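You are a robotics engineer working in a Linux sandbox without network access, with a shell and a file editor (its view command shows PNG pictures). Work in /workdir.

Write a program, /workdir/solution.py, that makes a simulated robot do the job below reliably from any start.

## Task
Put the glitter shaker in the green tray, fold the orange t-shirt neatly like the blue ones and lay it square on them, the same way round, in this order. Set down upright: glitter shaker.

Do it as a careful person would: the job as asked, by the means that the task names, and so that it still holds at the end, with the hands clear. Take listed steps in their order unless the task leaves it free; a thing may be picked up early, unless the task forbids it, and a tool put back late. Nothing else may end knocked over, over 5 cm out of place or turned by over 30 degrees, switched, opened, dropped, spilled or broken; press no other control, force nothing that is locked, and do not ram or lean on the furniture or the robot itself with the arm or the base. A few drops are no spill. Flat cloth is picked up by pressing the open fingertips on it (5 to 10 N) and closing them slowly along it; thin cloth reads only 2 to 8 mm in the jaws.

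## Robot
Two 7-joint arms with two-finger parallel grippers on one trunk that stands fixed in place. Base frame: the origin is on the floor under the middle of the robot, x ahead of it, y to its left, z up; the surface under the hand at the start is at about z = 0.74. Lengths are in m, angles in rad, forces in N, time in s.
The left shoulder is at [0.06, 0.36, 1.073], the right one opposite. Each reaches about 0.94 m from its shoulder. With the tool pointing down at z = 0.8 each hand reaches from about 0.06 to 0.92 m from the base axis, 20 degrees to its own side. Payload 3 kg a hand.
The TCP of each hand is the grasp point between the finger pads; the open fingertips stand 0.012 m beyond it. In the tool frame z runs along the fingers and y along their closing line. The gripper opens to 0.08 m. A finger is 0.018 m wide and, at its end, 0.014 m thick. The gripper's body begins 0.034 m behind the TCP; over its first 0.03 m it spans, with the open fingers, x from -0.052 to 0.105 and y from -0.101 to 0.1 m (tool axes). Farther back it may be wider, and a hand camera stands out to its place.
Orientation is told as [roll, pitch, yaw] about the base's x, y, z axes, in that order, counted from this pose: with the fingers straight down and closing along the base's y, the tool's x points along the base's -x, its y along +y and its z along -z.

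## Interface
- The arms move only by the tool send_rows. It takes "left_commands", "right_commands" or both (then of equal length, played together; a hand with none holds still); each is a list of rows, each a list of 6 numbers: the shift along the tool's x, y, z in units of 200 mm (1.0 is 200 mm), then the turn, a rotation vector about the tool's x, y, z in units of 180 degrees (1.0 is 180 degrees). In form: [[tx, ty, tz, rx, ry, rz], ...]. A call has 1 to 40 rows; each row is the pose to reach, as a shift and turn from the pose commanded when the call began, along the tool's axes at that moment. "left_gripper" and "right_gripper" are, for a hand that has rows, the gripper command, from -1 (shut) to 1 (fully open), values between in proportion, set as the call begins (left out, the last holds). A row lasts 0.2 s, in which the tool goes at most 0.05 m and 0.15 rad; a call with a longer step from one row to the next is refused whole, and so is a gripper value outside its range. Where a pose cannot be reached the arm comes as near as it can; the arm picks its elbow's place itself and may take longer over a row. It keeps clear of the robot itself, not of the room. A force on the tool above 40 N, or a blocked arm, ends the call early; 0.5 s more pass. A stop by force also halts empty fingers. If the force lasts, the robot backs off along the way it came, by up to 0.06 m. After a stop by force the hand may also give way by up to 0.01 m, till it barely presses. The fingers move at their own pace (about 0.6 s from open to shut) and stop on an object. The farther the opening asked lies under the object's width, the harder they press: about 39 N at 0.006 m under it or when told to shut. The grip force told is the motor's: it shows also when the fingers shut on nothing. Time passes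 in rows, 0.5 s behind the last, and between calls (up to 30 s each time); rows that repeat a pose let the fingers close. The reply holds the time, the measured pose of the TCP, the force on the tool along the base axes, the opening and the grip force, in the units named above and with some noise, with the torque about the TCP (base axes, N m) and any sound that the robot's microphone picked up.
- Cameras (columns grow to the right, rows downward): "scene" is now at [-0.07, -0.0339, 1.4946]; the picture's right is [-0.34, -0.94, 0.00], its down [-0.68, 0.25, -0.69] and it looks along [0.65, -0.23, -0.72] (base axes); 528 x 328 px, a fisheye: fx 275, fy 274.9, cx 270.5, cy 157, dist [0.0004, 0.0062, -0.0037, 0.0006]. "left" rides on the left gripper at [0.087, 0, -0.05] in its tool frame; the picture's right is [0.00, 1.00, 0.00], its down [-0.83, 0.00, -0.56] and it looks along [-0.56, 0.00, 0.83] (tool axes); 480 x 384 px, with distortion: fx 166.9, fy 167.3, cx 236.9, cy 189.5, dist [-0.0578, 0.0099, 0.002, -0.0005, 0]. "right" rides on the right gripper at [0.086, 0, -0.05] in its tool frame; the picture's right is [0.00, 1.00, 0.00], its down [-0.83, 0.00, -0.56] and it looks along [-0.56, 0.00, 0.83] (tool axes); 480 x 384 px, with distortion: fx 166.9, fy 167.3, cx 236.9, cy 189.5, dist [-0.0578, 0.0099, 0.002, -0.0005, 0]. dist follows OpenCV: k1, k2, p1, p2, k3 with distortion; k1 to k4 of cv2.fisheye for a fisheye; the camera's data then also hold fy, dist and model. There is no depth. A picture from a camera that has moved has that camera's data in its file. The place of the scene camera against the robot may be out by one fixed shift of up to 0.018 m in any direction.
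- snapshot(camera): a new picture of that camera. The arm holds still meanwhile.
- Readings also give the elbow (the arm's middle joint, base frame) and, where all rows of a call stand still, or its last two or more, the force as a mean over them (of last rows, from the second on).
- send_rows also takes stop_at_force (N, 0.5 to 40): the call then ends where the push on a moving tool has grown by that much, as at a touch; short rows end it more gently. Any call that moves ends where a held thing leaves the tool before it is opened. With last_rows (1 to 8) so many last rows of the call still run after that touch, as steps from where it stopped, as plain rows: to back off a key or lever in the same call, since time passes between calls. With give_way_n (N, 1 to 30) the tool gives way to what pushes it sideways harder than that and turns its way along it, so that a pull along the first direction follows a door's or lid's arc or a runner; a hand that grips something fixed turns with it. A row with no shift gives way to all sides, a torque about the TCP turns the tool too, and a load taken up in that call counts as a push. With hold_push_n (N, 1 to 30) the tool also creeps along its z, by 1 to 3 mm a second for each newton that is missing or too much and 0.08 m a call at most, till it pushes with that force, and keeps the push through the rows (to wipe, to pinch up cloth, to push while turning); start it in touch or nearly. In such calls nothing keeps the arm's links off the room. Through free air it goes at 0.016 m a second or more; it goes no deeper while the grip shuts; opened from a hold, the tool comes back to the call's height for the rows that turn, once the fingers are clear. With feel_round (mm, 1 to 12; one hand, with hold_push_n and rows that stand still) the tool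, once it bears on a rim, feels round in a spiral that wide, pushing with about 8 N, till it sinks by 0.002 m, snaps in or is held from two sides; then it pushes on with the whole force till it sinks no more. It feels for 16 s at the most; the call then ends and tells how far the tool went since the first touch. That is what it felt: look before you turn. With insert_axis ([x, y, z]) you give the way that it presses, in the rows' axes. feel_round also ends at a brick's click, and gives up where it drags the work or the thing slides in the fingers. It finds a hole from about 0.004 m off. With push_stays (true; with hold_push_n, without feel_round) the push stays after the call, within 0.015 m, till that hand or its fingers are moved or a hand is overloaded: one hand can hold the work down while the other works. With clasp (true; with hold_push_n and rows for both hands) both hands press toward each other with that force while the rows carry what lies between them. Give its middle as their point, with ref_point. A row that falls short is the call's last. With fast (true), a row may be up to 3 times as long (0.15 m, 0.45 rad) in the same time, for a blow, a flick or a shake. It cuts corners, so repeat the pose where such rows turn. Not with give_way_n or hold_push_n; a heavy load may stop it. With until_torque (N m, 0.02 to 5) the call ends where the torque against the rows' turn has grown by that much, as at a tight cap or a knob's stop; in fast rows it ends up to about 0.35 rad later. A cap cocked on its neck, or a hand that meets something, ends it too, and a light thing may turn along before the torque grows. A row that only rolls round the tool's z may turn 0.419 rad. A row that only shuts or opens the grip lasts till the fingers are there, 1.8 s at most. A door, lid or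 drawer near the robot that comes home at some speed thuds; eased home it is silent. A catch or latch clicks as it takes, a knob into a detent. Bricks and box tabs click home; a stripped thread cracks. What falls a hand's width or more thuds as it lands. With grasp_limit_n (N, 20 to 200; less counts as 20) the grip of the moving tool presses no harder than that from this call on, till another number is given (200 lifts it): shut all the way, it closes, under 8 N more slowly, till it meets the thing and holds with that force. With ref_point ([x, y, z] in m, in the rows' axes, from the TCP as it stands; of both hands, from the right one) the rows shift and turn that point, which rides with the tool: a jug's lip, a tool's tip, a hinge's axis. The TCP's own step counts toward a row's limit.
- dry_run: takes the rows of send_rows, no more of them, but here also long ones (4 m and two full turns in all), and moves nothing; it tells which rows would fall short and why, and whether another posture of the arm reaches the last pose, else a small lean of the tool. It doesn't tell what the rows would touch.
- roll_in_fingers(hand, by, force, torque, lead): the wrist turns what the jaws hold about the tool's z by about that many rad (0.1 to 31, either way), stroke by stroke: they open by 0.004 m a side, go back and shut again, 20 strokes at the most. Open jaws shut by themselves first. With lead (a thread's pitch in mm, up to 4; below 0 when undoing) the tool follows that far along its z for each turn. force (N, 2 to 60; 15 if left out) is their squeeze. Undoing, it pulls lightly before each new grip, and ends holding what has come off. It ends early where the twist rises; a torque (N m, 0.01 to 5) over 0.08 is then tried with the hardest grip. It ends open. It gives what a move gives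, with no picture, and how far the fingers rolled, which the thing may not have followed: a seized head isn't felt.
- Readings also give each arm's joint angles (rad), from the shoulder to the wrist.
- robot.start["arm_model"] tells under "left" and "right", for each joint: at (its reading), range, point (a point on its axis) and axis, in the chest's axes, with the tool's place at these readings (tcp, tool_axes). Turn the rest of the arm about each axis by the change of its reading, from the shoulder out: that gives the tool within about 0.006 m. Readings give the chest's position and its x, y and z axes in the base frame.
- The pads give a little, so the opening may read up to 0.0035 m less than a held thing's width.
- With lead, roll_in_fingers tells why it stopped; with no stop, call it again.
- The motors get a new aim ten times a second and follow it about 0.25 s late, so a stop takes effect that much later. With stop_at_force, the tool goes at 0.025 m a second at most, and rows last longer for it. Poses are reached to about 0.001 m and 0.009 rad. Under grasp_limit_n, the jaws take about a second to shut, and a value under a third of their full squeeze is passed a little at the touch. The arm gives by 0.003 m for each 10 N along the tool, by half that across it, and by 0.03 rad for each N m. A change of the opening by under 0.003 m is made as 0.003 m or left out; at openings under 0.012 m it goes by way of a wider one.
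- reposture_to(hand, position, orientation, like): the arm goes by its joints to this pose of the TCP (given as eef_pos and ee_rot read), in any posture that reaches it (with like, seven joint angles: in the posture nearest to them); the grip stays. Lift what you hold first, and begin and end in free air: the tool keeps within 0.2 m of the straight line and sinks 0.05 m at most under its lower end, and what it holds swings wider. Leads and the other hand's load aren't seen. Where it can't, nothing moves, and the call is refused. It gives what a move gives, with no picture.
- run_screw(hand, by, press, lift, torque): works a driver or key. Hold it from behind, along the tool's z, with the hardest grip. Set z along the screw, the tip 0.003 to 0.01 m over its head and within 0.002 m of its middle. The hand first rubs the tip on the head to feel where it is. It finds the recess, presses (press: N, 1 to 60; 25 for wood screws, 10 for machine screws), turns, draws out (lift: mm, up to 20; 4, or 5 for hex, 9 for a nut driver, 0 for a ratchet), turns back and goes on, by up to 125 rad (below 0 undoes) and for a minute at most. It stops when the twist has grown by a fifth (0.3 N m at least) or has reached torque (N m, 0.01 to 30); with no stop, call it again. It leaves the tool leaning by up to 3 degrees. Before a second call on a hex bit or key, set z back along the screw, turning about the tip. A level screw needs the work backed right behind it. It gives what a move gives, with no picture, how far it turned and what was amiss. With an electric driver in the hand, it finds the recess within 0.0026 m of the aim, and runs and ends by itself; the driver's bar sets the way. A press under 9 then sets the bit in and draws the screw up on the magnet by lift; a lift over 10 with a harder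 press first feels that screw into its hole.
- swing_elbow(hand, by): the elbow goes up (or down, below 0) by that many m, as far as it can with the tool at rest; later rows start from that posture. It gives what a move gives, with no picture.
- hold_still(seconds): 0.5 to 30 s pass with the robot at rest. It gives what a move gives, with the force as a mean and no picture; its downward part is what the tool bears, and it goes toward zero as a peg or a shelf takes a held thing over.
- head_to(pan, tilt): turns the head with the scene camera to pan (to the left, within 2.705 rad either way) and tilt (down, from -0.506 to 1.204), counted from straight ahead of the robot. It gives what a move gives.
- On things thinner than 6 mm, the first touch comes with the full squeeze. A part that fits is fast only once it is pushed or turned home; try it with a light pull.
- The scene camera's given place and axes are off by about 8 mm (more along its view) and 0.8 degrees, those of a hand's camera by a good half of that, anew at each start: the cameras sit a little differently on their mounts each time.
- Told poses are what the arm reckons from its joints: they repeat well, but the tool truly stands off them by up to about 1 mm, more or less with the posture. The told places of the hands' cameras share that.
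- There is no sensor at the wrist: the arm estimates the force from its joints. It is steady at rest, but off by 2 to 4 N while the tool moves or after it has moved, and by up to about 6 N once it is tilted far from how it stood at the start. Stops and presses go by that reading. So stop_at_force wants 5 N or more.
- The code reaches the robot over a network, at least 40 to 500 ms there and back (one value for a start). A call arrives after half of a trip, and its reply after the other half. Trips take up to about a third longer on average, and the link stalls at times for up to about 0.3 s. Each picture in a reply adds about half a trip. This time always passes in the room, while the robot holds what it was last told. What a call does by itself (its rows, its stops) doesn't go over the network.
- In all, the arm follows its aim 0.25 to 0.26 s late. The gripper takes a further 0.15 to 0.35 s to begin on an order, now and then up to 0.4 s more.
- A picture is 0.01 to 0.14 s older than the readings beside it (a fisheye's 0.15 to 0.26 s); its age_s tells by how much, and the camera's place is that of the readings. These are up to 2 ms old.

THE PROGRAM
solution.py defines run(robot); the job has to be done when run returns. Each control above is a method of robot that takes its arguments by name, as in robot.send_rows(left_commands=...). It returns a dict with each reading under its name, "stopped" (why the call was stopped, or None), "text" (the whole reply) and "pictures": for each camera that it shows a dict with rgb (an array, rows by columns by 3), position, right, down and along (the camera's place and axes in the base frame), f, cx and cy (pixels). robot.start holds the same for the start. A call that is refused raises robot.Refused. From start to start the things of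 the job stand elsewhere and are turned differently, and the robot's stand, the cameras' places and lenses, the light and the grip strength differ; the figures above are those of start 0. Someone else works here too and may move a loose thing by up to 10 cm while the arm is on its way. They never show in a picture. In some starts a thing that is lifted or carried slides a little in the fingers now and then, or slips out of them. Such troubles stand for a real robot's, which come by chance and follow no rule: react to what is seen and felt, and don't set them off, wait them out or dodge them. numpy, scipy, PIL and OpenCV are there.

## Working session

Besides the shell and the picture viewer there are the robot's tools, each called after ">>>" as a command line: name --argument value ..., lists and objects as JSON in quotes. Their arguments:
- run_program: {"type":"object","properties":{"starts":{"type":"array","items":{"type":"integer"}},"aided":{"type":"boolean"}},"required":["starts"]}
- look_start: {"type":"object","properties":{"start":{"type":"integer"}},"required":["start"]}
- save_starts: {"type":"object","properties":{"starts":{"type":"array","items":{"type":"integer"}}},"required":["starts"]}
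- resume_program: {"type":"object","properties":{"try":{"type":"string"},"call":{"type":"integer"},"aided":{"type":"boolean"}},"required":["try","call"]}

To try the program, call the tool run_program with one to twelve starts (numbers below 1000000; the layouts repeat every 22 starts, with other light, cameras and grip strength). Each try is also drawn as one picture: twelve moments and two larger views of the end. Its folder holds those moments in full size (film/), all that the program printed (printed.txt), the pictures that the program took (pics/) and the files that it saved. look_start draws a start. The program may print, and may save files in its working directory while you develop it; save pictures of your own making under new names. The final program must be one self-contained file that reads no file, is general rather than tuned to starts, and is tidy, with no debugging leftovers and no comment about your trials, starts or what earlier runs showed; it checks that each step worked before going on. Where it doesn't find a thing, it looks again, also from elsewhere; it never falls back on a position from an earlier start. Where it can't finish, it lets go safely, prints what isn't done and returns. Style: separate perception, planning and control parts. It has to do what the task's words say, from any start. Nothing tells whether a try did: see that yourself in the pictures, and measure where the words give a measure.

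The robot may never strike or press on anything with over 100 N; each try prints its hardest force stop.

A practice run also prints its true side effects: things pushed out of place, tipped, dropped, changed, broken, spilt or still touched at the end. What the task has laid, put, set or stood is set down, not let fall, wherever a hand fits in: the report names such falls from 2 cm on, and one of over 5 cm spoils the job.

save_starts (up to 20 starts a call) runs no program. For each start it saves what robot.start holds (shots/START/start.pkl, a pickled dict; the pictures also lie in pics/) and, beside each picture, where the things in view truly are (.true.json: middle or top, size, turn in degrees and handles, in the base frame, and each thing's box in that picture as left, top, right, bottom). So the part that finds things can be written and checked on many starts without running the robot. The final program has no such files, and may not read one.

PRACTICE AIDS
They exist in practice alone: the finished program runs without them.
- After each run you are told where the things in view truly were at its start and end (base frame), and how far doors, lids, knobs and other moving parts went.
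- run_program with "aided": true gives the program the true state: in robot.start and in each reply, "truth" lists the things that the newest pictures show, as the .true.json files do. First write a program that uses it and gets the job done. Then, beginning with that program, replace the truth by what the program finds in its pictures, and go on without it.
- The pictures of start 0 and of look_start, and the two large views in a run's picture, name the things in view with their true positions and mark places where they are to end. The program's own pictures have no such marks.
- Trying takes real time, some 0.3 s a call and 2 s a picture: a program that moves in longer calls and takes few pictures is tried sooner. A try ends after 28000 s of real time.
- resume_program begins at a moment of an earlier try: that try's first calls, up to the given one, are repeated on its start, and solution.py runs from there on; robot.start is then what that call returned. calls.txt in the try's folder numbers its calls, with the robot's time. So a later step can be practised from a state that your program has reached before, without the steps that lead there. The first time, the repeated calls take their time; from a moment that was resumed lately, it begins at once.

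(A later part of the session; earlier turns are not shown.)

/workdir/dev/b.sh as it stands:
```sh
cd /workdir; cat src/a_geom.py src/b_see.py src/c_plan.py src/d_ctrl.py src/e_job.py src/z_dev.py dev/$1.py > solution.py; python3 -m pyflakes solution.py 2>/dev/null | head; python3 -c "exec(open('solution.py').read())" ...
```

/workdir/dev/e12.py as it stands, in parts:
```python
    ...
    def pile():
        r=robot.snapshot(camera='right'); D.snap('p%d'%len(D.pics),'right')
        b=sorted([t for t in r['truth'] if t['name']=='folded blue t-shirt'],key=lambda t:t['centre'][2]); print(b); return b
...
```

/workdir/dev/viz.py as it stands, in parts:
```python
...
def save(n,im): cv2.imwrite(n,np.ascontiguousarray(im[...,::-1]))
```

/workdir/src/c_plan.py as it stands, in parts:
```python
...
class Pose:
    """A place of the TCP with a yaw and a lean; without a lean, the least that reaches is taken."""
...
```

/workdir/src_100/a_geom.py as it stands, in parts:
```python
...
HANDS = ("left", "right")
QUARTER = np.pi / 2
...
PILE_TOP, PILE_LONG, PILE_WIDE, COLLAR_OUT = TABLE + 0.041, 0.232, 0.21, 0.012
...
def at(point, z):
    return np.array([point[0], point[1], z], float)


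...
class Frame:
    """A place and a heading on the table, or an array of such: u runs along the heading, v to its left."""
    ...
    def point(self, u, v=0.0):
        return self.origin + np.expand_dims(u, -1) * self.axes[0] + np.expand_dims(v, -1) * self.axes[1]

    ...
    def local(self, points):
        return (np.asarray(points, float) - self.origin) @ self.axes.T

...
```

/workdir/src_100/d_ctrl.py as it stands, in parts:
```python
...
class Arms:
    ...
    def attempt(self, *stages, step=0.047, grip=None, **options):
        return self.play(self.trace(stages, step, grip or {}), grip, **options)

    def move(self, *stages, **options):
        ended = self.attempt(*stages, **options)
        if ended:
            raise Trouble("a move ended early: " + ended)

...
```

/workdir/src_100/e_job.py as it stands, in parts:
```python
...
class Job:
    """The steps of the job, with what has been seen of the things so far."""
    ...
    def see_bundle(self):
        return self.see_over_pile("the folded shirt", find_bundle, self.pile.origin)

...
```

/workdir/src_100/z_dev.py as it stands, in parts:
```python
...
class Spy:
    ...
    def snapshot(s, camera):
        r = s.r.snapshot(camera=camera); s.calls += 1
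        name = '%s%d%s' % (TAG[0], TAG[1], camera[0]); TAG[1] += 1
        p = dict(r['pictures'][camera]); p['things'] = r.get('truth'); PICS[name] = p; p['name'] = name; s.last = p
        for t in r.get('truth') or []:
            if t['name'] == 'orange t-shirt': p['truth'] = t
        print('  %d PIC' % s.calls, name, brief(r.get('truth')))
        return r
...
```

>>> run_program --starts '[256,257,258,259,260,261,262,263,264,265,266,267]'

```text
start 256: the program ran to its end; ended at 331 s after 127 calls; force stops 0; side effects: none; picture: runs/100_start256/film.png
truly, at the start (base frame, m): glitter shaker middle [0.788, -0.342, 0.766], turned 146.0 degrees; green tray top [0.68, 0.333, 0.744], turned -52.0 degrees; orange t-shirt middle [0.808, 0.06, 0.75], its own corners (two of the hem, then the upper outer ends) [[0.74, 0.151, 0.767], [0.721, 0.109, 0.742], [0.797, 0.245, 0.758], [0.795, -0.212, 0.741]], the middle of its top edge [0.783, -0.021, 0.772], 42% lying open; small tray middle [0.68, 0.333, 0.752], turned -52.0 degrees
truly, at the end (base frame, m): glitter shaker middle [0.672, 0.329, 0.77], turned 100.0 degrees; green tray top [0.68, 0.333, 0.744], turned -52.0 degrees; orange t-shirt middle [0.764, -0.491, 0.796], its own corners (two of the hem, then the upper outer ends) [[0.858, -0.475, 0.795], [0.847, -0.531, 0.786], [0.831, -0.506, 0.794], [0.812, -0.488, 0.79]], the middle of its top edge [0.884, -0.488, 0.783], 28% lying open; small tray middle [0.68, 0.333, 0.752], turned -52.0 degrees; folded blue t-shirt middle [0.769, -0.499, 0.771], turned -93.0 degrees; folded blue t-shirt middle [0.779, -0.506, 0.75], turned -95.0 degrees
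The job is done.

start 257: the program ran to its end; ended at 327 s after 136 calls; force stops 0; side effects: none; picture: runs/100_start257/film.png
truly, at the start (base frame, m): glitter shaker middle [0.67, -0.227, 0.766], turned 88.0 degrees; green tray top [0.793, 0.328, 0.744], turned -62.0 degrees; orange t-shirt middle [0.76, 0.047, 0.75], its own corners (two of the hem, then the upper outer ends) [[0.701, 0.144, 0.767], [0.678, 0.104, 0.742], [0.768, 0.232, 0.758], [0.719, -0.222, 0.741]], the middle of its top edge [0.726, -0.032, 0.772], 42% lying open; small tray middle [0.793, 0.328, 0.752], turned -62.0 degrees
truly, at the end (base frame, m): glitter shaker middle [0.792, 0.331, 0.77], turned 56.0 degrees; green tray top [0.793, 0.328, 0.744], turned -62.0 degrees; orange t-shirt middle [0.75, -0.489, 0.796], its own corners (two of the hem, then the upper outer ends) [[0.826, -0.452, 0.788], [0.854, -0.51, 0.788], [0.807, -0.477, 0.798], [0.8, -0.429, 0.797]], the middle of its top edge [0.857, -0.456, 0.783], 27% lying open; folded blue t-shirt middle [0.754, -0.488, 0.771], turned -74.0 degrees; folded blue t-shirt middle [0.767, -0.484, 0.75], turned -76.0 degrees; small tray middle [0.793, 0.328, 0.752], turned -62.0 degrees
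The job is done.

start 258: the program ran to its end; ended at 262 s after 121 calls; force stops 0; side effects: none; picture: runs/100_start258/film.png
truly, at the start (base frame, m): glitter shaker middle [0.596, -0.2, 0.766], turned 52.0 degrees; green tray top [0.792, 0.428, 0.744], turned -126.0 degrees; orange t-shirt middle [0.759, 0.162, 0.75], its own corners (two of the hem, then the upper outer ends) [[0.693, 0.254, 0.767], [0.674, 0.213, 0.742], [0.753, 0.347, 0.758], [0.739, -0.11, 0.741]], the middle of its top edge [0.732, 0.081, 0.772], 42% lying open; small tray middle [0.792, 0.428, 0.752], turned -126.0 degrees
truly, at the end (base frame, m): glitter shaker middle [0.783, 0.426, 0.77], turned 52.0 degrees; green tray top [0.792, 0.428, 0.744], turned -126.0 degrees; orange t-shirt middle [0.765, -0.386, 0.797], its own corners (two of the hem, then the upper outer ends) [[0.852, -0.404, 0.787], [0.838, -0.495, 0.783], [0.795, -0.428, 0.793], [0.799, -0.413, 0.802]], the middle of its top edge [0.855, -0.402, 0.783], 27% lying open; folded blue t-shirt middle [0.772, -0.389, 0.771], turned -105.0 degrees; folded blue t-shirt middle [0.78, -0.399, 0.75], turned -106.0 degrees; small tray middle [0.792, 0.428, 0.752], turned -126.0 degrees
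The job is done.

start 259: the program ran to its end; ended at 287 s after 127 calls; force stops 0; side effects: none; picture: runs/100_start259/film.png
truly, at the start (base frame, m): glitter shaker middle [0.695, -0.235, 0.766], turned 15.0 degrees; green tray top [0.652, 0.351, 0.744], turned -92.0 degrees; orange t-shirt middle [0.754, 0.089, 0.75], its own corners (two of the hem, then the upper outer ends) [[0.694, 0.186, 0.767], [0.672, 0.146, 0.742], [0.761, 0.274, 0.758], [0.714, -0.18, 0.741]], the middle of its top edge [0.72, 0.01, 0.772], 42% lying open; small tray middle [0.652, 0.351, 0.752], turned -92.0 degrees; folded blue t-shirt middle [0.757, -0.425, 0.771], turned -104.0 degrees; folded blue t-shirt middle [0.764, -0.438, 0.75], turned -106.0 degrees
truly, at the end (base frame, m): glitter shaker middle [0.648, 0.35, 0.77], turned -29.0 degrees; green tray top [0.652, 0.351, 0.744], turned -92.0 degrees; orange t-shirt middle [0.741, -0.418, 0.797], its own corners (two of the hem, then the upper outer ends) [[0.829, -0.381, 0.79], [0.808, -0.497, 0.79], [0.776, -0.42, 0.789], [0.785, -0.407, 0.79]], the middle of its top edge [0.857, -0.446, 0.777], 28% lying open; folded blue t-shirt middle [0.738, -0.416, 0.771], turned -107.0 degrees; small tray middle [0.652, 0.351, 0.752], turned -92.0 degrees; folded blue t-shirt middle [0.746, -0.425, 0.75], turned -109.0 degrees
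The job is done.

start 260: the program ran to its end; ended at 286 s after 132 calls; force stops 0; side effects: none; picture: runs/100_start260/film.png
truly, at the start (base frame, m): glitter shaker middle [0.729, -0.305, 0.766], turned -120.0 degrees; green tray top [0.743, 0.315, 0.744], turned -118.0 degrees; orange t-shirt middle [0.704, 0.048, 0.75], its own corners (two of the hem, then the upper outer ends) [[0.648, 0.146, 0.767], [0.624, 0.108, 0.742], [0.718, 0.232, 0.758], [0.653, -0.22, 0.741]], the middle of its top edge [0.667, -0.03, 0.772], 42% lying open; folded blue t-shirt middle [0.684, -0.468, 0.771], turned -96.0 degrees; small tray middle [0.743, 0.315, 0.752], turned -118.0 degrees; folded blue t-shirt middle [0.693, -0.482, 0.75], turned -99.0 degrees
truly, at the end (base frame, m): glitter shaker middle [0.739, 0.319, 0.77], turned -149.0 degrees; green tray top [0.743, 0.315, 0.744], turned -118.0 degrees; orange t-shirt middle [0.681, -0.465, 0.795], its own corners (two of the hem, then the upper outer ends) [[0.778, -0.439, 0.785], [0.754, -0.499, 0.79], [0.737, -0.489, 0.797], [0.724, -0.467, 0.786]], the middle of its top edge [0.802, -0.472, 0.789], 27% lying open; folded blue t-shirt middle [0.683, -0.465, 0.771], turned -99.0 degrees; folded blue t-shirt middle [0.692, -0.479, 0.75], turned -100.0 degrees; small tray middle [0.743, 0.315, 0.752], turned -118.0 degrees
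The job is done.

start 261: the program ran to its end; ended at 345 s after 127 calls; force stops 0; side effects: none; picture: runs/100_start261/film.png
truly, at the start (base frame, m): glitter shaker middle [0.66, -0.283, 0.766], turned 158.0 degrees; green tray top [0.773, 0.348, 0.744], turned -77.0 degrees; orange t-shirt middle [0.781, 0.059, 0.75], its own corners (two of the hem, then the upper outer ends) [[0.717, 0.152, 0.767], [0.696, 0.111, 0.742], [0.779, 0.243, 0.758], [0.755, -0.212, 0.741]], the middle of its top edge [0.752, -0.022, 0.772], 42% lying open; folded blue t-shirt middle [0.737, -0.477, 0.771], turned -113.0 degrees; folded blue t-shirt middle [0.743, -0.485, 0.75], turned -115.0 degrees
truly, at the end (base frame, m): glitter shaker middle [0.77, 0.346, 0.77], turned 176.0 degrees; green tray top [0.773, 0.348, 0.744], turned -77.0 degrees; orange t-shirt middle [0.722, -0.476, 0.793], its own corners (two of the hem, then the upper outer ends) [[0.822, -0.44, 0.788], [0.776, -0.58, 0.787], [0.766, -0.529, 0.795], [0.788, -0.467, 0.792]], the middle of its top edge [0.84, -0.529, 0.775], 31% lying open; folded blue t-shirt middle [0.729, -0.473, 0.771], turned -113.0 degrees; folded blue t-shirt middle [0.735, -0.478, 0.75], turned -115.0 degrees; small tray middle [0.773, 0.348, 0.752], turned -77.0 degrees
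The job is done.

start 262: the program ran to its end; ended at 287 s after 127 calls; force stops 0; side effects: none; picture: runs/100_start262/film.png
truly, at the start (base frame, m): glitter shaker middle [0.631, -0.247, 0.766], turned 143.0 degrees; green tray top [0.761, 0.285, 0.744], turned -55.0 degrees; orange t-shirt middle [0.688, 0.012, 0.75], its own corners (two of the hem, then the upper outer ends) [[0.617, 0.1, 0.767], [0.599, 0.058, 0.742], [0.672, 0.195, 0.758], [0.682, -0.261, 0.741]], the middle of its top edge [0.665, -0.071, 0.772], 42% lying open; folded blue t-shirt middle [0.706, -0.526, 0.771], turned -111.0 degrees; folded blue t-shirt middle [0.712, -0.535, 0.75], turned -113.0 degrees; small tray middle [0.761, 0.285, 0.752], turned -55.0 degrees
truly, at the end (base frame, m): glitter shaker middle [0.757, 0.286, 0.77], turned 114.0 degrees; green tray top [0.761, 0.285, 0.744], turned -55.0 degrees; orange t-shirt middle [0.703, -0.519, 0.795], its own corners (two of the hem, then the upper outer ends) [[0.794, -0.52, 0.791], [0.761, -0.603, 0.789], [0.755, -0.554, 0.784], [0.768, -0.519, 0.799]], the middle of its top edge [0.816, -0.565, 0.774], 29% lying open; folded blue t-shirt middle [0.701, -0.518, 0.771], turned -113.0 degrees; folded blue t-shirt middle [0.708, -0.524, 0.75], turned -115.0 degrees; small tray middle [0.761, 0.285, 0.752], turned -55.0 degrees
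The job is done.

start 263: the program ran to its end; ended at 308 s after 129 calls; force stops 0; side effects: none; picture: runs/100_start263/film.png
truly, at the start (base frame, m): glitter shaker middle [0.656, -0.312, 0.766], turned -108.0 degrees; green tray top [0.818, 0.237, 0.744], turned -81.0 degrees; orange t-shirt middle [0.74, -0.038, 0.75], its own corners (two of the hem, then the upper outer ends) [[0.675, 0.055, 0.767], [0.655, 0.014, 0.742], [0.737, 0.146, 0.758], [0.715, -0.309, 0.741]], the middle of its top edge [0.711, -0.119, 0.772], 42% lying open; small tray middle [0.818, 0.237, 0.752], turned -81.0 degrees
truly, at the end (base frame, m): glitter shaker middle [0.814, 0.236, 0.77], turned -111.0 degrees; green tray top [0.818, 0.237, 0.744], turned -81.0 degrees; orange t-shirt middle [0.772, -0.48, 0.796], its own corners (two of the hem, then the upper outer ends) [[0.859, -0.451, 0.787], [0.846, -0.563, 0.793], [0.827, -0.579, 0.791], [0.819, -0.46, 0.789]], the middle of its top edge [0.895, -0.484, 0.787], 29% lying open; folded blue t-shirt middle [0.779, -0.474, 0.771], turned -94.0 degrees; folded blue t-shirt middle [0.788, -0.484, 0.75], turned -96.0 degrees; small tray middle [0.818, 0.237, 0.752], turned -81.0 degrees
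The job is done.

start 264: the program ran to its end; ended at 298 s after 125 calls; force stops 0; side effects: none; picture: runs/100_start264/film.png
truly, at the start (base frame, m): glitter shaker middle [0.706, -0.282, 0.766], turned 119.0 degrees; green tray top [0.74, 0.353, 0.744], turned -93.0 degrees; orange t-shirt middle [0.704, 0.06, 0.75], its own corners (two of the hem, then the upper outer ends) [[0.644, 0.157, 0.767], [0.622, 0.117, 0.742], [0.71, 0.245, 0.758], [0.664, -0.209, 0.741]], the middle of its top edge [0.67, -0.019, 0.772], 42% lying open; small tray middle [0.74, 0.353, 0.752], turned -93.0 degrees; folded blue t-shirt middle [0.719, -0.49, 0.771], turned -92.0 degrees
truly, at the end (base frame, m): glitter shaker middle [0.739, 0.354, 0.77], turned 166.0 degrees; green tray top [0.74, 0.353, 0.744], turned -93.0 degrees; orange t-shirt middle [0.714, -0.491, 0.795], its own corners (two of the hem, then the upper outer ends) [[0.801, -0.448, 0.788], [0.793, -0.575, 0.791], [0.793, -0.515, 0.789], [0.788, -0.453, 0.795]], the middle of its top edge [0.839, -0.507, 0.778], 29% lying open; folded blue t-shirt middle [0.716, -0.487, 0.771], turned -94.0 degrees; folded blue t-shirt middle [0.726, -0.497, 0.75], turned -96.0 degrees; small tray middle [0.74, 0.353, 0.752], turned -93.0 degrees; glue bottle middle [1.01, -0.65, 0.827], turned -75.0 degrees
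Not done: fold the shirt in half and lay it on the pile (an edge of the folded shirt lies 3.0 cm off that of the pile).

start 265: the program ran to its end; ended at 288 s after 118 calls; force stops 0; side effects: none; picture: runs/100_start265/film.png
truly, at the start (base frame, m): glitter shaker middle [0.626, -0.147, 0.766], turned 40.0 degrees; green tray top [0.696, 0.459, 0.744], turned -90.0 degrees; orange t-shirt middle [0.681, 0.139, 0.75], its own corners (two of the hem, then the upper outer ends) [[0.613, 0.23, 0.767], [0.594, 0.188, 0.742], [0.671, 0.324, 0.757], [0.665, -0.133, 0.741]], the middle of its top edge [0.654, 0.058, 0.772], 42% lying open; folded blue t-shirt middle [0.697, -0.363, 0.771], turned -82.0 degrees; small tray middle [0.696, 0.459, 0.752], turned -90.0 degrees; folded blue t-shirt middle [0.711, -0.364, 0.75], turned -85.0 degrees
truly, at the end (base frame, m): glitter shaker middle [0.693, 0.46, 0.77], turned 12.0 degrees; green tray top [0.696, 0.459, 0.744], turned -90.0 degrees; orange t-shirt middle [0.692, -0.367, 0.795], its own corners (two of the hem, then the upper outer ends) [[0.772, -0.315, 0.788], [0.792, -0.409, 0.791], [0.737, -0.364, 0.786], [0.735, -0.316, 0.805]], the middle of its top edge [0.815, -0.362, 0.781], 28% lying open; folded blue t-shirt middle [0.695, -0.363, 0.771], turned -87.0 degrees; folded blue t-shirt middle [0.708, -0.364, 0.75], turned -89.0 degrees; small tray middle [0.696, 0.459, 0.752], turned -90.0 degrees
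The job is done.

start 266: the program ran to its end; ended at 245 s after 123 calls; force stops 0; side effects: none; picture: runs/100_start266/film.png
truly, at the start (base frame, m): glitter shaker middle [0.601, -0.095, 0.766], turned 126.0 degrees; green tray top [0.816, 0.404, 0.744], turned -93.0 degrees; orange t-shirt middle [0.703, 0.163, 0.75], its own corners (two of the hem, then the upper outer ends) [[0.64, 0.257, 0.767], [0.619, 0.216, 0.742], [0.704, 0.347, 0.758], [0.672, -0.108, 0.741]], the middle of its top edge [0.672, 0.083, 0.772], 42% lying open; folded blue t-shirt middle [0.715, -0.383, 0.771], turned -82.0 degrees; folded blue t-shirt middle [0.728, -0.383, 0.75], turned -84.0 degrees
truly, at the end (base frame, m): glitter shaker middle [0.811, 0.402, 0.77], turned 126.0 degrees; green tray top [0.816, 0.404, 0.744], turned -93.0 degrees; orange t-shirt middle [0.707, -0.381, 0.797], its own corners (two of the hem, then the upper outer ends) [[0.794, -0.342, 0.786], [0.784, -0.406, 0.794], [0.734, -0.412, 0.79], [0.78, -0.38, 0.787]], the middle of its top edge [0.825, -0.377, 0.783], 27% lying open; folded blue t-shirt middle [0.712, -0.381, 0.771], turned -85.0 degrees; folded blue t-shirt middle [0.726, -0.381, 0.75], turned -86.0 degrees; small tray middle [0.816, 0.404, 0.752], turned -93.0 degrees
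The job is done.

start 267: the program ran to its end; ended at 285 s after 127 calls; force stops 0; side effects: none; picture: runs/100_start267/film.png
truly, at the start (base frame, m): glitter shaker middle [0.651, -0.239, 0.766], turned -115.0 degrees; green tray top [0.706, 0.353, 0.744], turned -100.0 degrees; orange t-shirt middle [0.744, 0.058, 0.75], its own corners (two of the hem, then the upper outer ends) [[0.685, 0.155, 0.767], [0.662, 0.115, 0.742], [0.752, 0.243, 0.758], [0.703, -0.211, 0.741]], the middle of its top edge [0.71, -0.021, 0.772], 42% lying open; small tray middle [0.706, 0.353, 0.752], turned -100.0 degrees
truly, at the end (base frame, m): glitter shaker middle [0.702, 0.353, 0.77], turned -128.0 degrees; green tray top [0.706, 0.353, 0.744], turned -100.0 degrees; orange t-shirt middle [0.797, -0.458, 0.794], its own corners (two of the hem, then the upper outer ends) [[0.89, -0.415, 0.788], [0.884, -0.52, 0.79], [0.86, -0.465, 0.786], [0.864, -0.428, 0.797]], the middle of its top edge [0.924, -0.47, 0.778], 29% lying open; small tray middle [0.706, 0.353, 0.752], turned -100.0 degrees; folded blue t-shirt middle [0.8, -0.46, 0.771], turned -97.0 degrees; folded blue t-shirt middle [0.809, -0.472, 0.75], turned -99.0 degrees
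The job is done.
```

```bash
cd /workdir; python3 dev/stick.py 100; python3 dev/judge.py 100 256:0.769:-0.499:-93 257:0.754:-0.488:-74 258:0.772:-0.389:-105 259:0.738:-0.416:-107 260:0.683:-0.465:-99 261:0.729:-0.473:-113 262:0.701:-0.518:-113 263:0.779:-0.474:-94 264:0.716:-0.487:-94 265:0.695:-0.363:-87 266:0.712:-0.381:-85 267:0.8:-0.46:-97
```

```text
100_256   long 239 wide 206 (max 213)  stick L  4 R  3 
100_257   long 239 wide 203 (max 214)  stick L  6 R  4 
100_258   long 229 wide 221 (max 228)  stick L  4 R  3 
100_259   long 235 wide 211 (max 220)  stick L  4 R  6 
100_260   long 246 wide 199 (max 214)  stick L  7 R  7 
100_261   long 248 wide 217 (max 229)  stick L  6 R  5 
100_262   long 249 wide 202 (max 212)  stick L  7 R  3 
100_263   long 253 wide 204 (max 225)  stick L 10 R 11 
100_264   long 255 wide 210 (max 230)  stick L  4 R 16 *
100_265   long 247 wide 203 (max 219)  stick L  8 R  8 
100_266   long 239 wide 199 (max 213)  stick L  4 R  9 
100_267   long 248 wide 208 (max 222)  stick L  6 R  8 
mean [207.1 219.9 243.8   5.9   6.9]
256 u -126..115=241 v -101..111=213 | fold -94..103=197 mid -101..109=210 collar -100..111=212
257 u -128..113=241 v -113..100=213 | fold -98..89=187 mid -109..98=208 collar -113..100=213
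258 u -122..107=229 v -116..111=228 | fold -108..105=213 mid -114..109=224 collar -115..110=226
259 u -116..119=236 v -108..111=220 | fold -96..99=196 mid -105..108=214 collar -108..111=220
260 u -124..122=247 v -107..106=213 | fold -98..88=186 mid -103..102=205 collar -107..106=213
261 u -128..119=248 v -123..105=228 | fold -109..97=207 mid -119..102=222 collar -123..105=228
262 u -122..125=248 v -106..106=212 | fold -98..97=196 mid -103..101=205 collar -106..106=212
263 u -129..119=249 v -119..105=224 | fold -93..95=189 mid -111..102=213 collar -117..105=223
264 u -124..125=249 v -135..103=238 | fold -103..103=207 mid -117..98=215 collar -135..97=232
265 u -124..124=249 v -118..99=218 | fold -99..92=191 mid -110..96=206 collar -118..99=218
266 u -127..111=238 v -111..101=212 | fold -93..88=182 mid -104..99=203 collar -111..101=212
267 u -127..121=248 v -116..105=222 | fold -102..97=200 mid -109..103=213 collar -116..104=220
```

View /workdir/tmp/b.png

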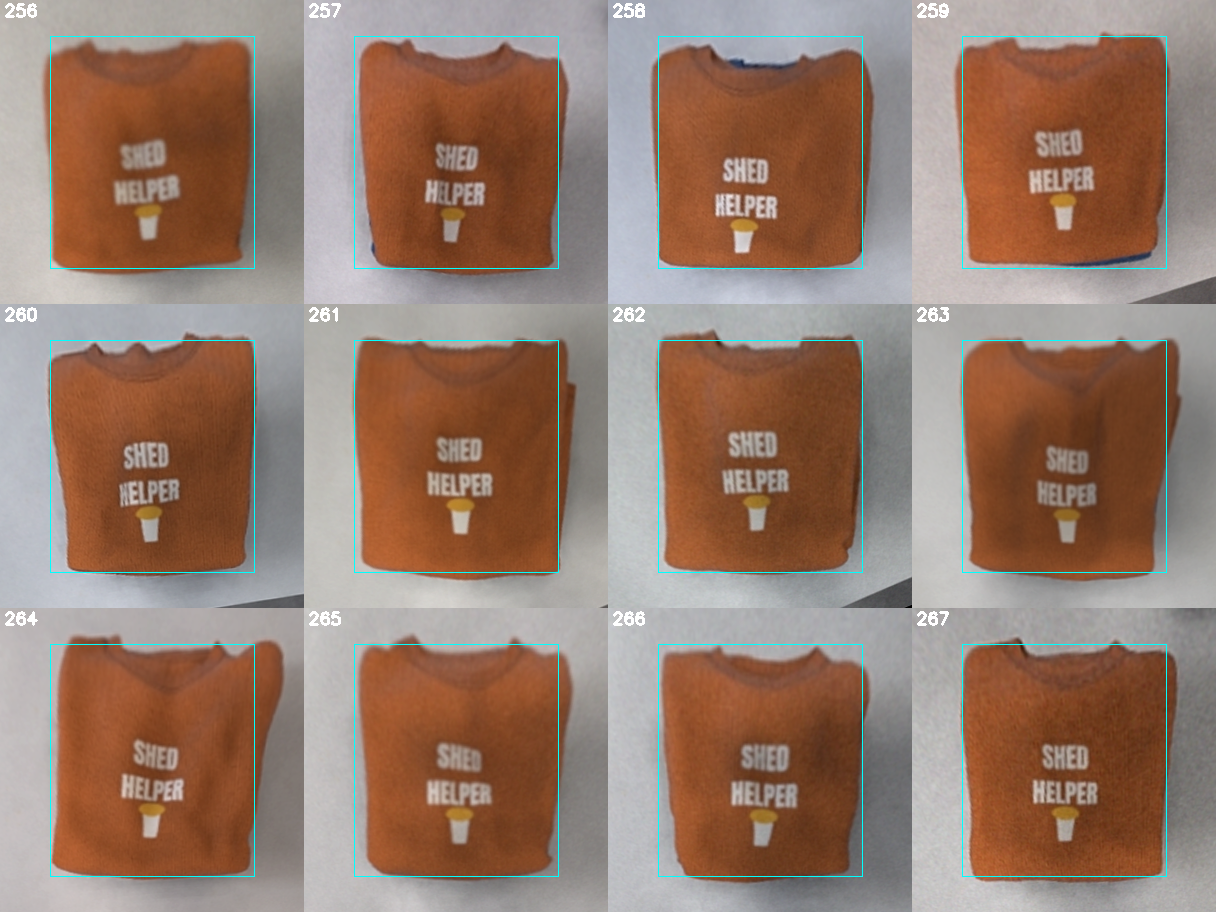

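```bash
cd /workdir; cat dev/stages.py; python3 dev/stages.py 100_start264 100_start263 100_start261 100_start256; ls -t tmp | head -3
```

```text
# stages.py RUN_START... : top views of half-folded, strip, turned strip, face up (left camera pictures from z~1.09/1.10)
exec(open('/workdir/src/a_geom.py').read()+open('/workdir/src/b_see.py').read())
import sys,glob,json
from PIL import Image
def load(f):
    d=json.load(open(f[:-4]+'.json')); d['rgb']=np.array(Image.open(f).convert('RGB')); return d
res=0.002; rows=[]
for a in sys.argv[1:]:
    r,s=a.split('_'); d='/workdir/runs/%s_start%s'%(r,s)
    fs=sorted(glob.glob(d+'/pics/*_left.png'))
    sh=[camera_shift(load(f)) for f in fs[:2]]; sh=np.median([q for q in sh if q is not None] or [np.zeros(3)],axis=0)
    ps=[load(f) for f in fs[2:]]; ps=[p for p in ps if 1.085<p['position'][2]<1.105 and p['along'][2]<-0.5]
    ps=ps[-4:]
    ims=[]
    for p in ps:
        v=View(p,sh); X,Y=np.meshgrid(0.95-np.arange(250)*res,0.32-np.arange(350)*res,indexing='ij')
        px=v.project(np.c_[X.ravel(),Y.ravel(),np.full(X.size,TABLE+0.006)]).reshape(250,350,2).astype(np.float32)
        im=cv2.remap(v.rgb,px[...,0],px[...,1],cv2.INTER_CUBIC); im=np.clip(im*(200/np.percentile(im,90)),0,255).astype(np.uint8).copy()
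        cv2.putText(im,a,(2,12),0,0.45,(0,0,0),1); ims.append(im)
    while len(ims)<4: ims.append(np.zeros((250,350,3),np.uint8))
    rows.append(np.hstack(ims))
Image.fromarray(np.vstack(rows)).save('/workdir/tmp/b.png')
b.png
final_100.py
a.png
```

```bash
cd /workdir; python3 dev/stages.py 100_264 100_263 100_261 100_256; ls runs/100_start264/pics | grep png | tr '\n' ' '
```

```text
000_left.png 000_right.png 000_scene.png 002_left.png 003_right.png 004_right.png 008_right.png 022_left.png 034_left.png 035_left.png 038_left.png 042_right.png 049_left.png 062_right.png 081_left.png 093_left.png 103_left.png 118_left.png 122_right.png 129_right.png 137_left.png 138_right.png 147_right.png 157_right.png 
```

View /workdir/tmp/b.png

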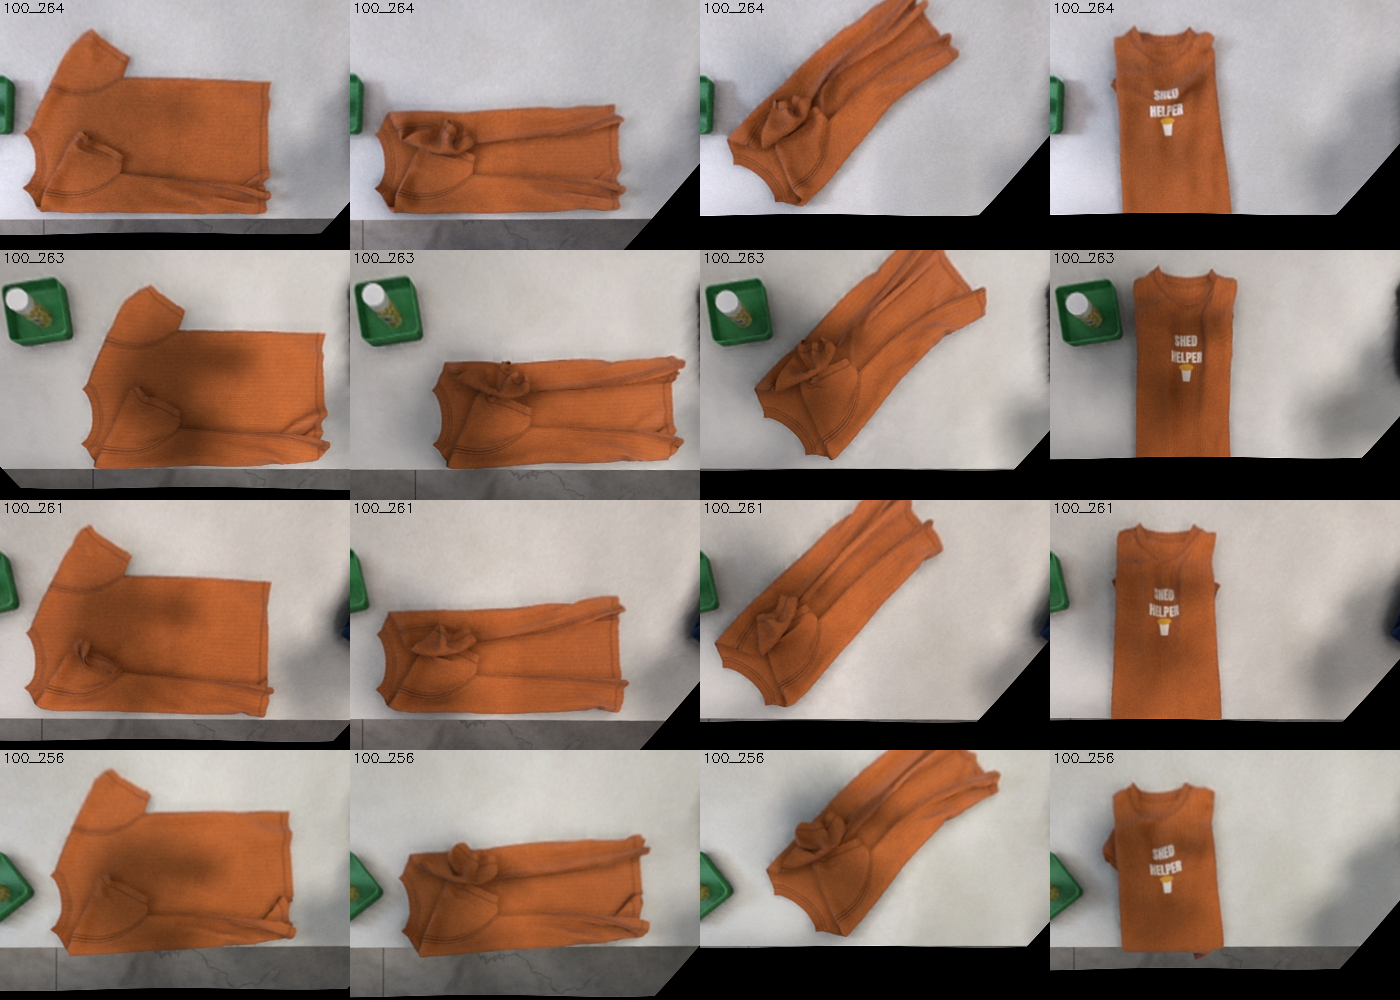

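```bash
cd /workdir; cat runs/100_start264/calls.txt | tail -32 | cut -c1-170; ls runs/100_start264/film; sed -n '/^def find_bundle/,$p' src/b_see.py; python3 - <<'EOF'
from PIL import Image
d='/workdir/runs/100_start264/pics/'
ims=[Image.open(d+f).convert('RGB') for f in ('137_left.png','138_right.png','147_right.png')]
W=Image.new('RGB',(480*3,384))
for i,m in enumerate(ims): W.paste(m,(480*i,0))
W.save('/workdir/tmp/a.png')
EOF
```

```text
94 209.1 s send_rows
95 209.3 s snapshot
96 213.3 s send_rows
97 216.4 s send_rows
98 230.0 s send_rows
99 231.4 s send_rows
100 235.3 s send_rows
101 235.5 s snapshot
102 241.3 s send_rows
103 243.2 s send_rows
104 244.1 s send_rows
105 249.7 s send_rows
106 250.8 s send_rows
107 255.5 s send_rows
108 255.7 s snapshot
109 255.9 s snapshot
110 259.9 s send_rows
111 262.5 s send_rows
112 264.0 s send_rows
113 268.9 s send_rows
114 273.5 s send_rows
115 277.4 s send_rows
116 277.6 s snapshot
117 279.7 s send_rows
118 280.6 s send_rows
119 281.4 s send_rows
120 285.9 s send_rows
121 288.9 s send_rows
122 293.2 s send_rows
123 294.9 s send_rows
124 298.0 s send_rows
125 298.2 s snapshot
00_0s.png
01_16s.png
02_32s.png
03_52s.png
04_72s.png
05_98s.png
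06_124s.png
07_146s.png
08_173s.png
09_209s.png
10_260s.png
11_298s.png
def find_bundle(view):
    """The outline of the folded shirt on top of the pile."""
    outline, whole = find_shirt(view, PILE_TOP + 0.011)
    return outline if whole else None


def misfit(bundle, pile):
    """How far the worst edge of the folded shirt lies off that of the pile."""
    points = pile.local(bundle)
    half = np.array([PILE_LONG, PILE_WIDE]) / 2
    return np.abs(np.r_[points.max(0) - half - [COLLAR_OUT, 0.0], points.min(0) + half]).max()
```

View /workdir/tmp/a.png

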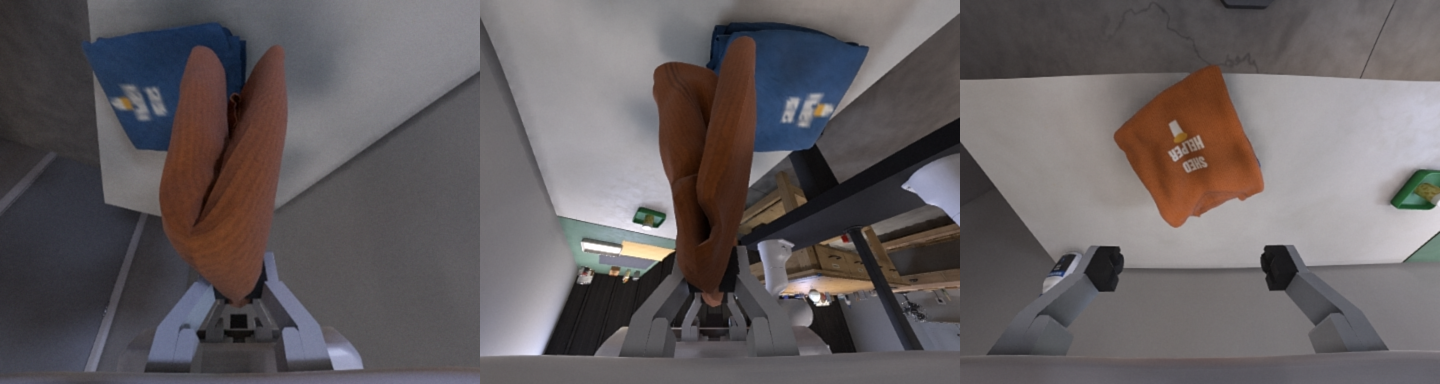

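View /workdir/runs/100_start264/film.png

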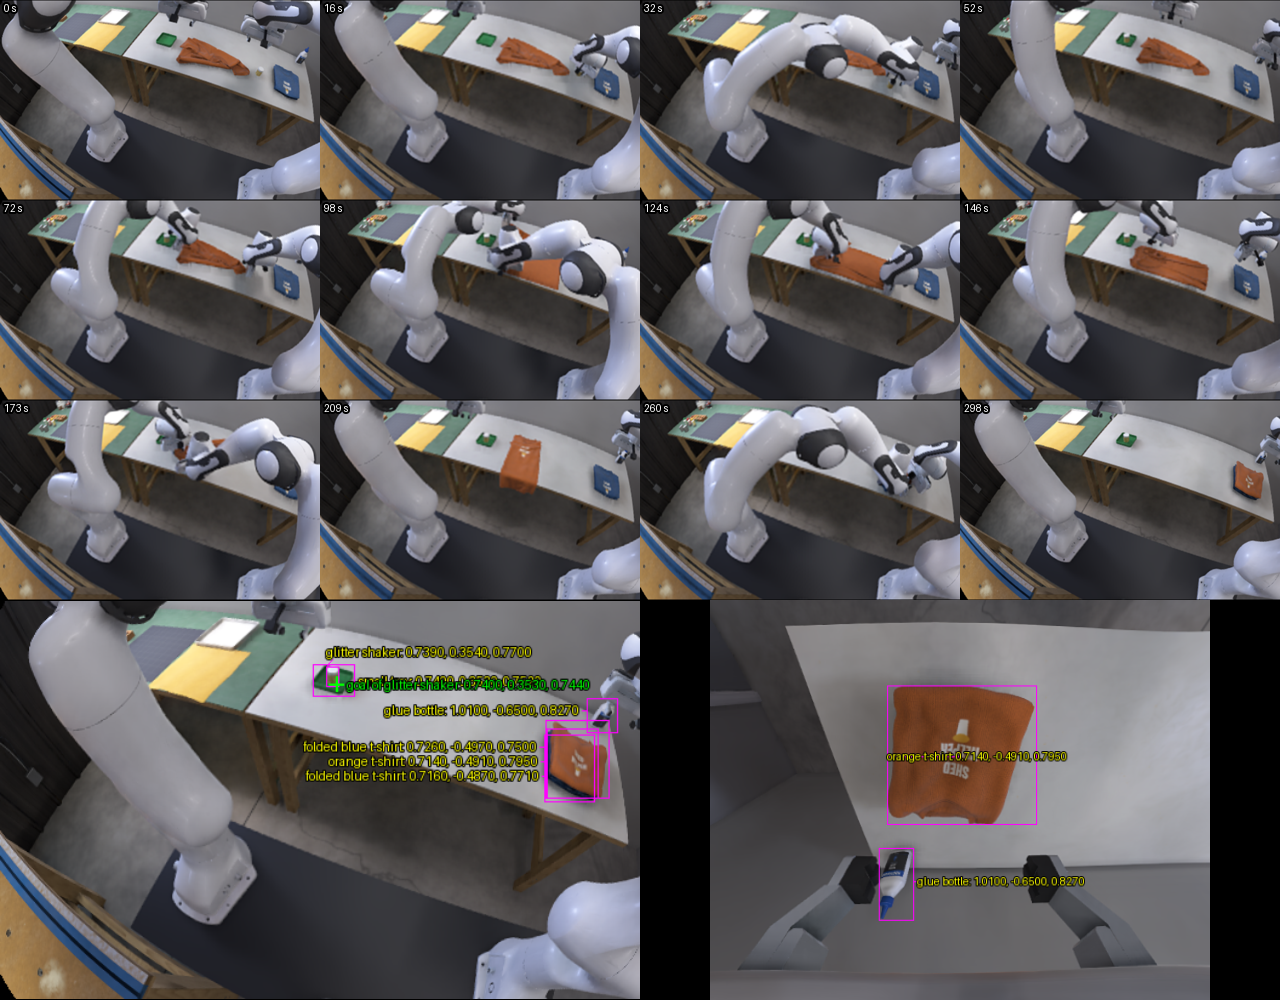

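```bash
cd /workdir; cat > dev/t34.py <<'EOF'
def run(robot):
    robot.start.setdefault('pictures', {})
    job = Job(robot); arms = job.arms
    def truth():
        r = robot.snapshot(camera='right'); T = r['truth']
        blue = sorted([t for t in T if 'blue' in t['name']], key=lambda t: -t['centre'][2])
        return Frame(blue[0]['centre'], np.radians(blue[0]['yaw'] + 90)), [t for t in T if 'orange' in t['name']][0]
    job.pile, t = truth(); pile = job.pile; job.laden = True
    def report(tag):
        o = job.see_bundle(); P, t = truth(); p = P.local(o) * 1000
        w = lambda lo, hi: (lambda q: '%d..%d' % (q.min(), q.max()))(p[(p[:, 0] > lo) & (p[:, 0] < hi), 1])
        print(tag, 'u %d..%d' % (p[:, 0].min(), p[:, 0].max()), 'v', w(-200, 200), 'fold', w(-100, -70), 'mid', w(-20, 20), 'collar', w(60, 100), 'top', t['top_z'], 'pile', P.origin, round(P.angle, 3))
        return o
    o = report('before')
    for depth, low, opening in PARAMS:
        p = pile.local(o)
        for hand, side in zip(HANDS, (1, -1)):
            out = side * p[:, 1]
            if out.max() < 0.115: continue
            u = np.clip(p[out > out.max() - 0.006, 0].mean(), -0.09, 0.09)
            def pose(v, z):
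                place = at(pile.point(u, side * (v + 0.009)), z + 0.012)
                return {hand: Pose(place, pile.angle - side * QUARTER)}
            far = out.max() + 0.015
            arms.move(pose(far, PILE_TOP + 0.1), pose(far, PILE_TOP + 0.04), grip={hand: opening})
            print(arms.attempt(pose(far, PILE_TOP + low), pose(depth, PILE_TOP + low), step=0.008, stop_at_force=8), arms.pose[hand].lean, u)
            robot.snapshot(camera=hand)
            arms.move(pose(depth + 0.02, PILE_TOP + low), pose(depth + 0.02, PILE_TOP + 0.1))
        o = report('after %s %s %s' % (depth, low, opening))
PARAMS = [(0.108, -0.008, 0.02), (0.098, 0.002, 0.02)]
EOF
bash dev/b.sh t34
```

```text
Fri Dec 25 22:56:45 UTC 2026
```

>>> resume_program --try "runs/100_start264" --call 116 --aided true

```text
start 264: the program crashed; ended at 279 s after 3 calls; force stops 0; side effects: hs pile was pushed out of place; picture: runs/101_start264/film.png
truly, at the start (base frame, m): glitter shaker middle [0.706, -0.282, 0.766], turned 119.0 degrees; green tray top [0.74, 0.353, 0.744], turned -93.0 degrees; orange t-shirt middle [0.704, 0.06, 0.75], its own corners (two of the hem, then the upper outer ends) [[0.644, 0.157, 0.767], [0.622, 0.117, 0.742], [0.71, 0.245, 0.758], [0.664, -0.209, 0.741]], the middle of its top edge [0.67, -0.019, 0.772], 42% lying open; small tray middle [0.74, 0.353, 0.752], turned -93.0 degrees; folded blue t-shirt middle [0.719, -0.49, 0.771], turned -92.0 degrees
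truly, at the end (base frame, m): glitter shaker middle [0.739, 0.354, 0.77], turned 166.0 degrees; green tray top [0.74, 0.353, 0.744], turned -93.0 degrees; orange t-shirt middle [0.651, -0.236, 0.795], its own corners (two of the hem, then the upper outer ends) [[0.697, -0.151, 0.788], [0.764, -0.259, 0.792], [0.729, -0.21, 0.789], [0.689, -0.162, 0.795]], the middle of its top edge [0.762, -0.178, 0.779], 29% lying open; folded blue t-shirt middle [0.651, -0.232, 0.771], turned -59.0 degrees; folded blue t-shirt middle [0.663, -0.232, 0.75], turned -62.0 degrees; small tray middle [0.74, 0.353, 0.752], turned -93.0 degrees
Traceback (most recent call last):
  File "solution.py", line 1440, in run
    o = report('before')
  File "solution.py", line 1436, in report
    o = job.see_bundle(); P, t = truth(); p = P.local(o) * 1000
  File "solution.py", line 1267, in see_bundle
    return self.see_over_pile("the folded shirt", find_bundle, self.pile.origin)
           ~~~~~~~~~~~~~~~~~~^^^^^^^^^^^^^^^^^^^^^^^^^^^^^^^^^^^^^^^^^^^^^^^^^^^
  File "solution.py", line 1257, in see_over_pile
    return self.eyes.search(what, find, posts("right", (x - 0.05, y), (x - 0.14, y + 0.08), (x, y - 0.08)))
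           ~~~~~~~~~~~~~~~~^^^^^^^^^^^^^^^^^^^^^^^^^^^^^^^^^^^^^^^^^^^^^^^^^^^^^^^^^^^^^^^^^^^^^^^^^^^^^^^^
  File "solution.py", line 967, in search
    found = find(self.view(hand))
                 ~~~~~~~~~^^^^^^
  File "solution.py", line 1378, in view
    v = _view(self, hand); p = self.robot.last; p['told'] = p['position']; p['position'] = v.eye; p['shift'] = v.shift
                                                            ~^^^^^^^^^^^^
TypeError: 'function' object is not subscriptable
```

```bash
cd /workdir; sed -i "s/^def run(robot):$/Eyes.view = _view\ndef run(robot):/" dev/t34.py; bash dev/b.sh t34
```

```text
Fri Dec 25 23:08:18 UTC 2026
```

>>> resume_program --try "runs/100_start264" --call 116 --aided true

```text
start 264: the program ran to its end; ended at 309 s after 18 calls; force stops 0; side effects: hs pile was pushed out of place; picture: runs/102_start264/film.png
truly, at the start (base frame, m): glitter shaker middle [0.706, -0.282, 0.766], turned 119.0 degrees; green tray top [0.74, 0.353, 0.744], turned -93.0 degrees; orange t-shirt middle [0.704, 0.06, 0.75], its own corners (two of the hem, then the upper outer ends) [[0.644, 0.157, 0.767], [0.622, 0.117, 0.742], [0.71, 0.245, 0.758], [0.664, -0.209, 0.741]], the middle of its top edge [0.67, -0.019, 0.772], 42% lying open; small tray middle [0.74, 0.353, 0.752], turned -93.0 degrees; folded blue t-shirt middle [0.719, -0.49, 0.771], turned -92.0 degrees
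truly, at the end (base frame, m): glitter shaker middle [0.739, 0.354, 0.77], turned 166.0 degrees; green tray top [0.74, 0.353, 0.744], turned -93.0 degrees; orange t-shirt middle [0.648, -0.233, 0.795], its own corners (two of the hem, then the upper outer ends) [[0.692, -0.148, 0.788], [0.762, -0.254, 0.794], [0.726, -0.205, 0.788], [0.685, -0.159, 0.795]], the middle of its top edge [0.758, -0.173, 0.778], 29% lying open; folded blue t-shirt middle [0.649, -0.23, 0.771], turned -58.0 degrees; folded blue t-shirt middle [0.661, -0.23, 0.75], turned -61.0 degrees; small tray middle [0.74, 0.353, 0.752], turned -93.0 degrees
before u -125..124 v -140..101 fold -106..100 mid -121..97 collar -140..94 top 0.819 pile [ 0.651 -0.232] 0.541
None [0. 0.] 0.08918345820126679
after 0.108 -0.008 0.02 u -125..124 v -133..101 fold -105..99 mid -120..96 collar -133..94 top 0.821 pile [ 0.651 -0.232] 0.541
None [0. 0.] 0.08558649391738608
after 0.098 0.002 0.02 u -125..124 v -127..101 fold -104..100 mid -118..98 collar -127..95 top 0.821 pile [ 0.649 -0.23 ] 0.559
```

```bash
cd /workdir; cat > dev/last.py <<'EOF'
import sys,glob
from PIL import Image
fs=sorted(glob.glob('/workdir/runs/%s*/pics/*.png'%sys.argv[1]))
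fs=[fs[int(i)] for i in sys.argv[2:]] if len(sys.argv)>2 else fs
print([f.split('/')[-1] for f in fs])
ims=[Image.open(f).convert('RGB') for f in fs]
W=Image.new('RGB',(480*3,384*((len(ims)+2)//3)))
for i,m in enumerate(ims): W.paste(m,(480*(i%3),384*(i//3)))
W.save('/workdir/tmp/a.png')
EOF
ls runs/102_start264/pics | grep png | tr '\n' ' '; python3 dev/last.py 102 -7 -6 -5 -3 -2 -1
```

```text
149_right.png 150_right.png 152_right.png 153_right.png 156_right.png 160_right.png 161_right.png 164_right.png 167_right.png 168_right.png ['153_right.png', '156_right.png', '160_right.png', '164_right.png', '167_right.png', '168_right.png']
```

View /workdir/tmp/a.png

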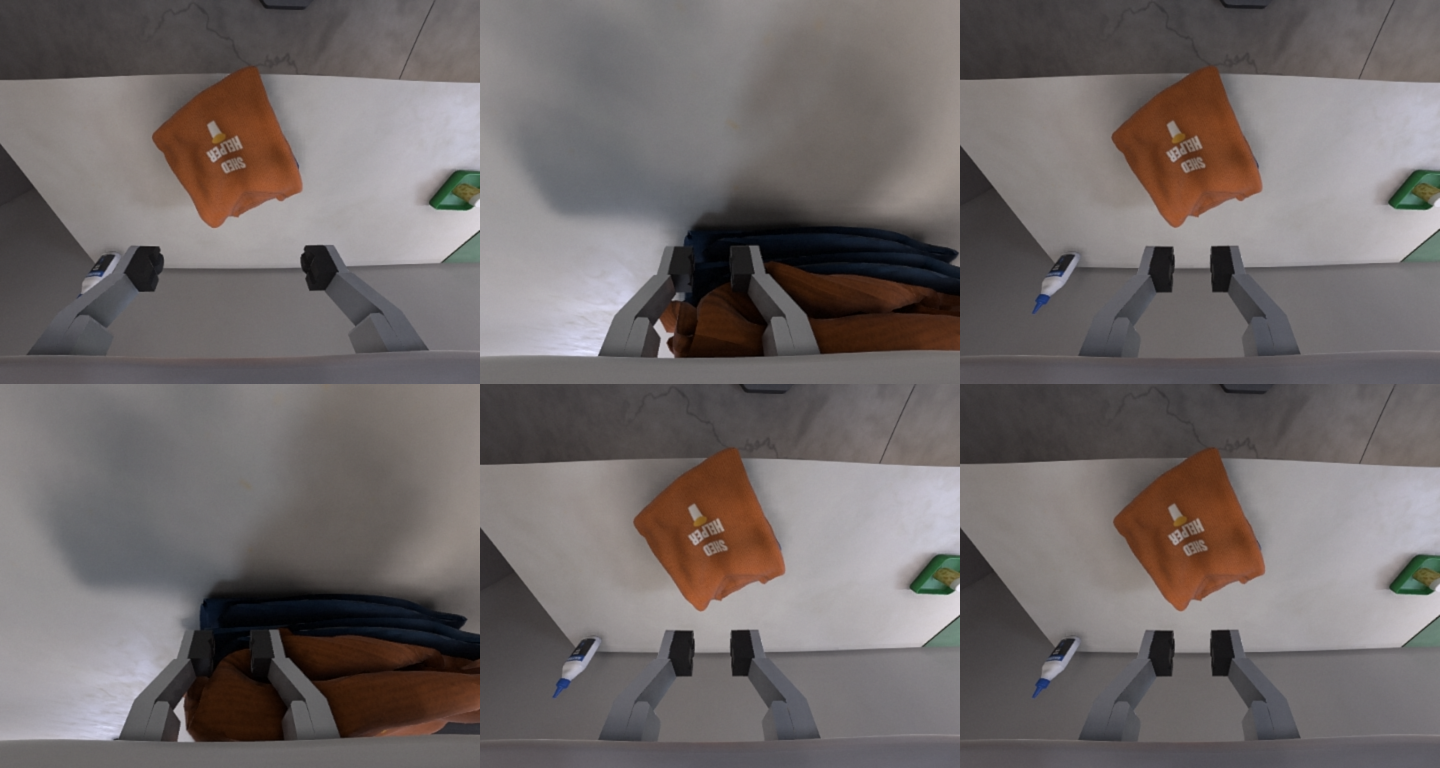

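```bash
cd /workdir; sed -i "s/^PARAMS = .*/PARAMS = [(0.085, 0.012, 0.02), (0.07, 0.012, 0.02)]/" dev/t34.py; bash dev/b.sh t34
```

```text
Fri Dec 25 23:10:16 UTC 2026
```

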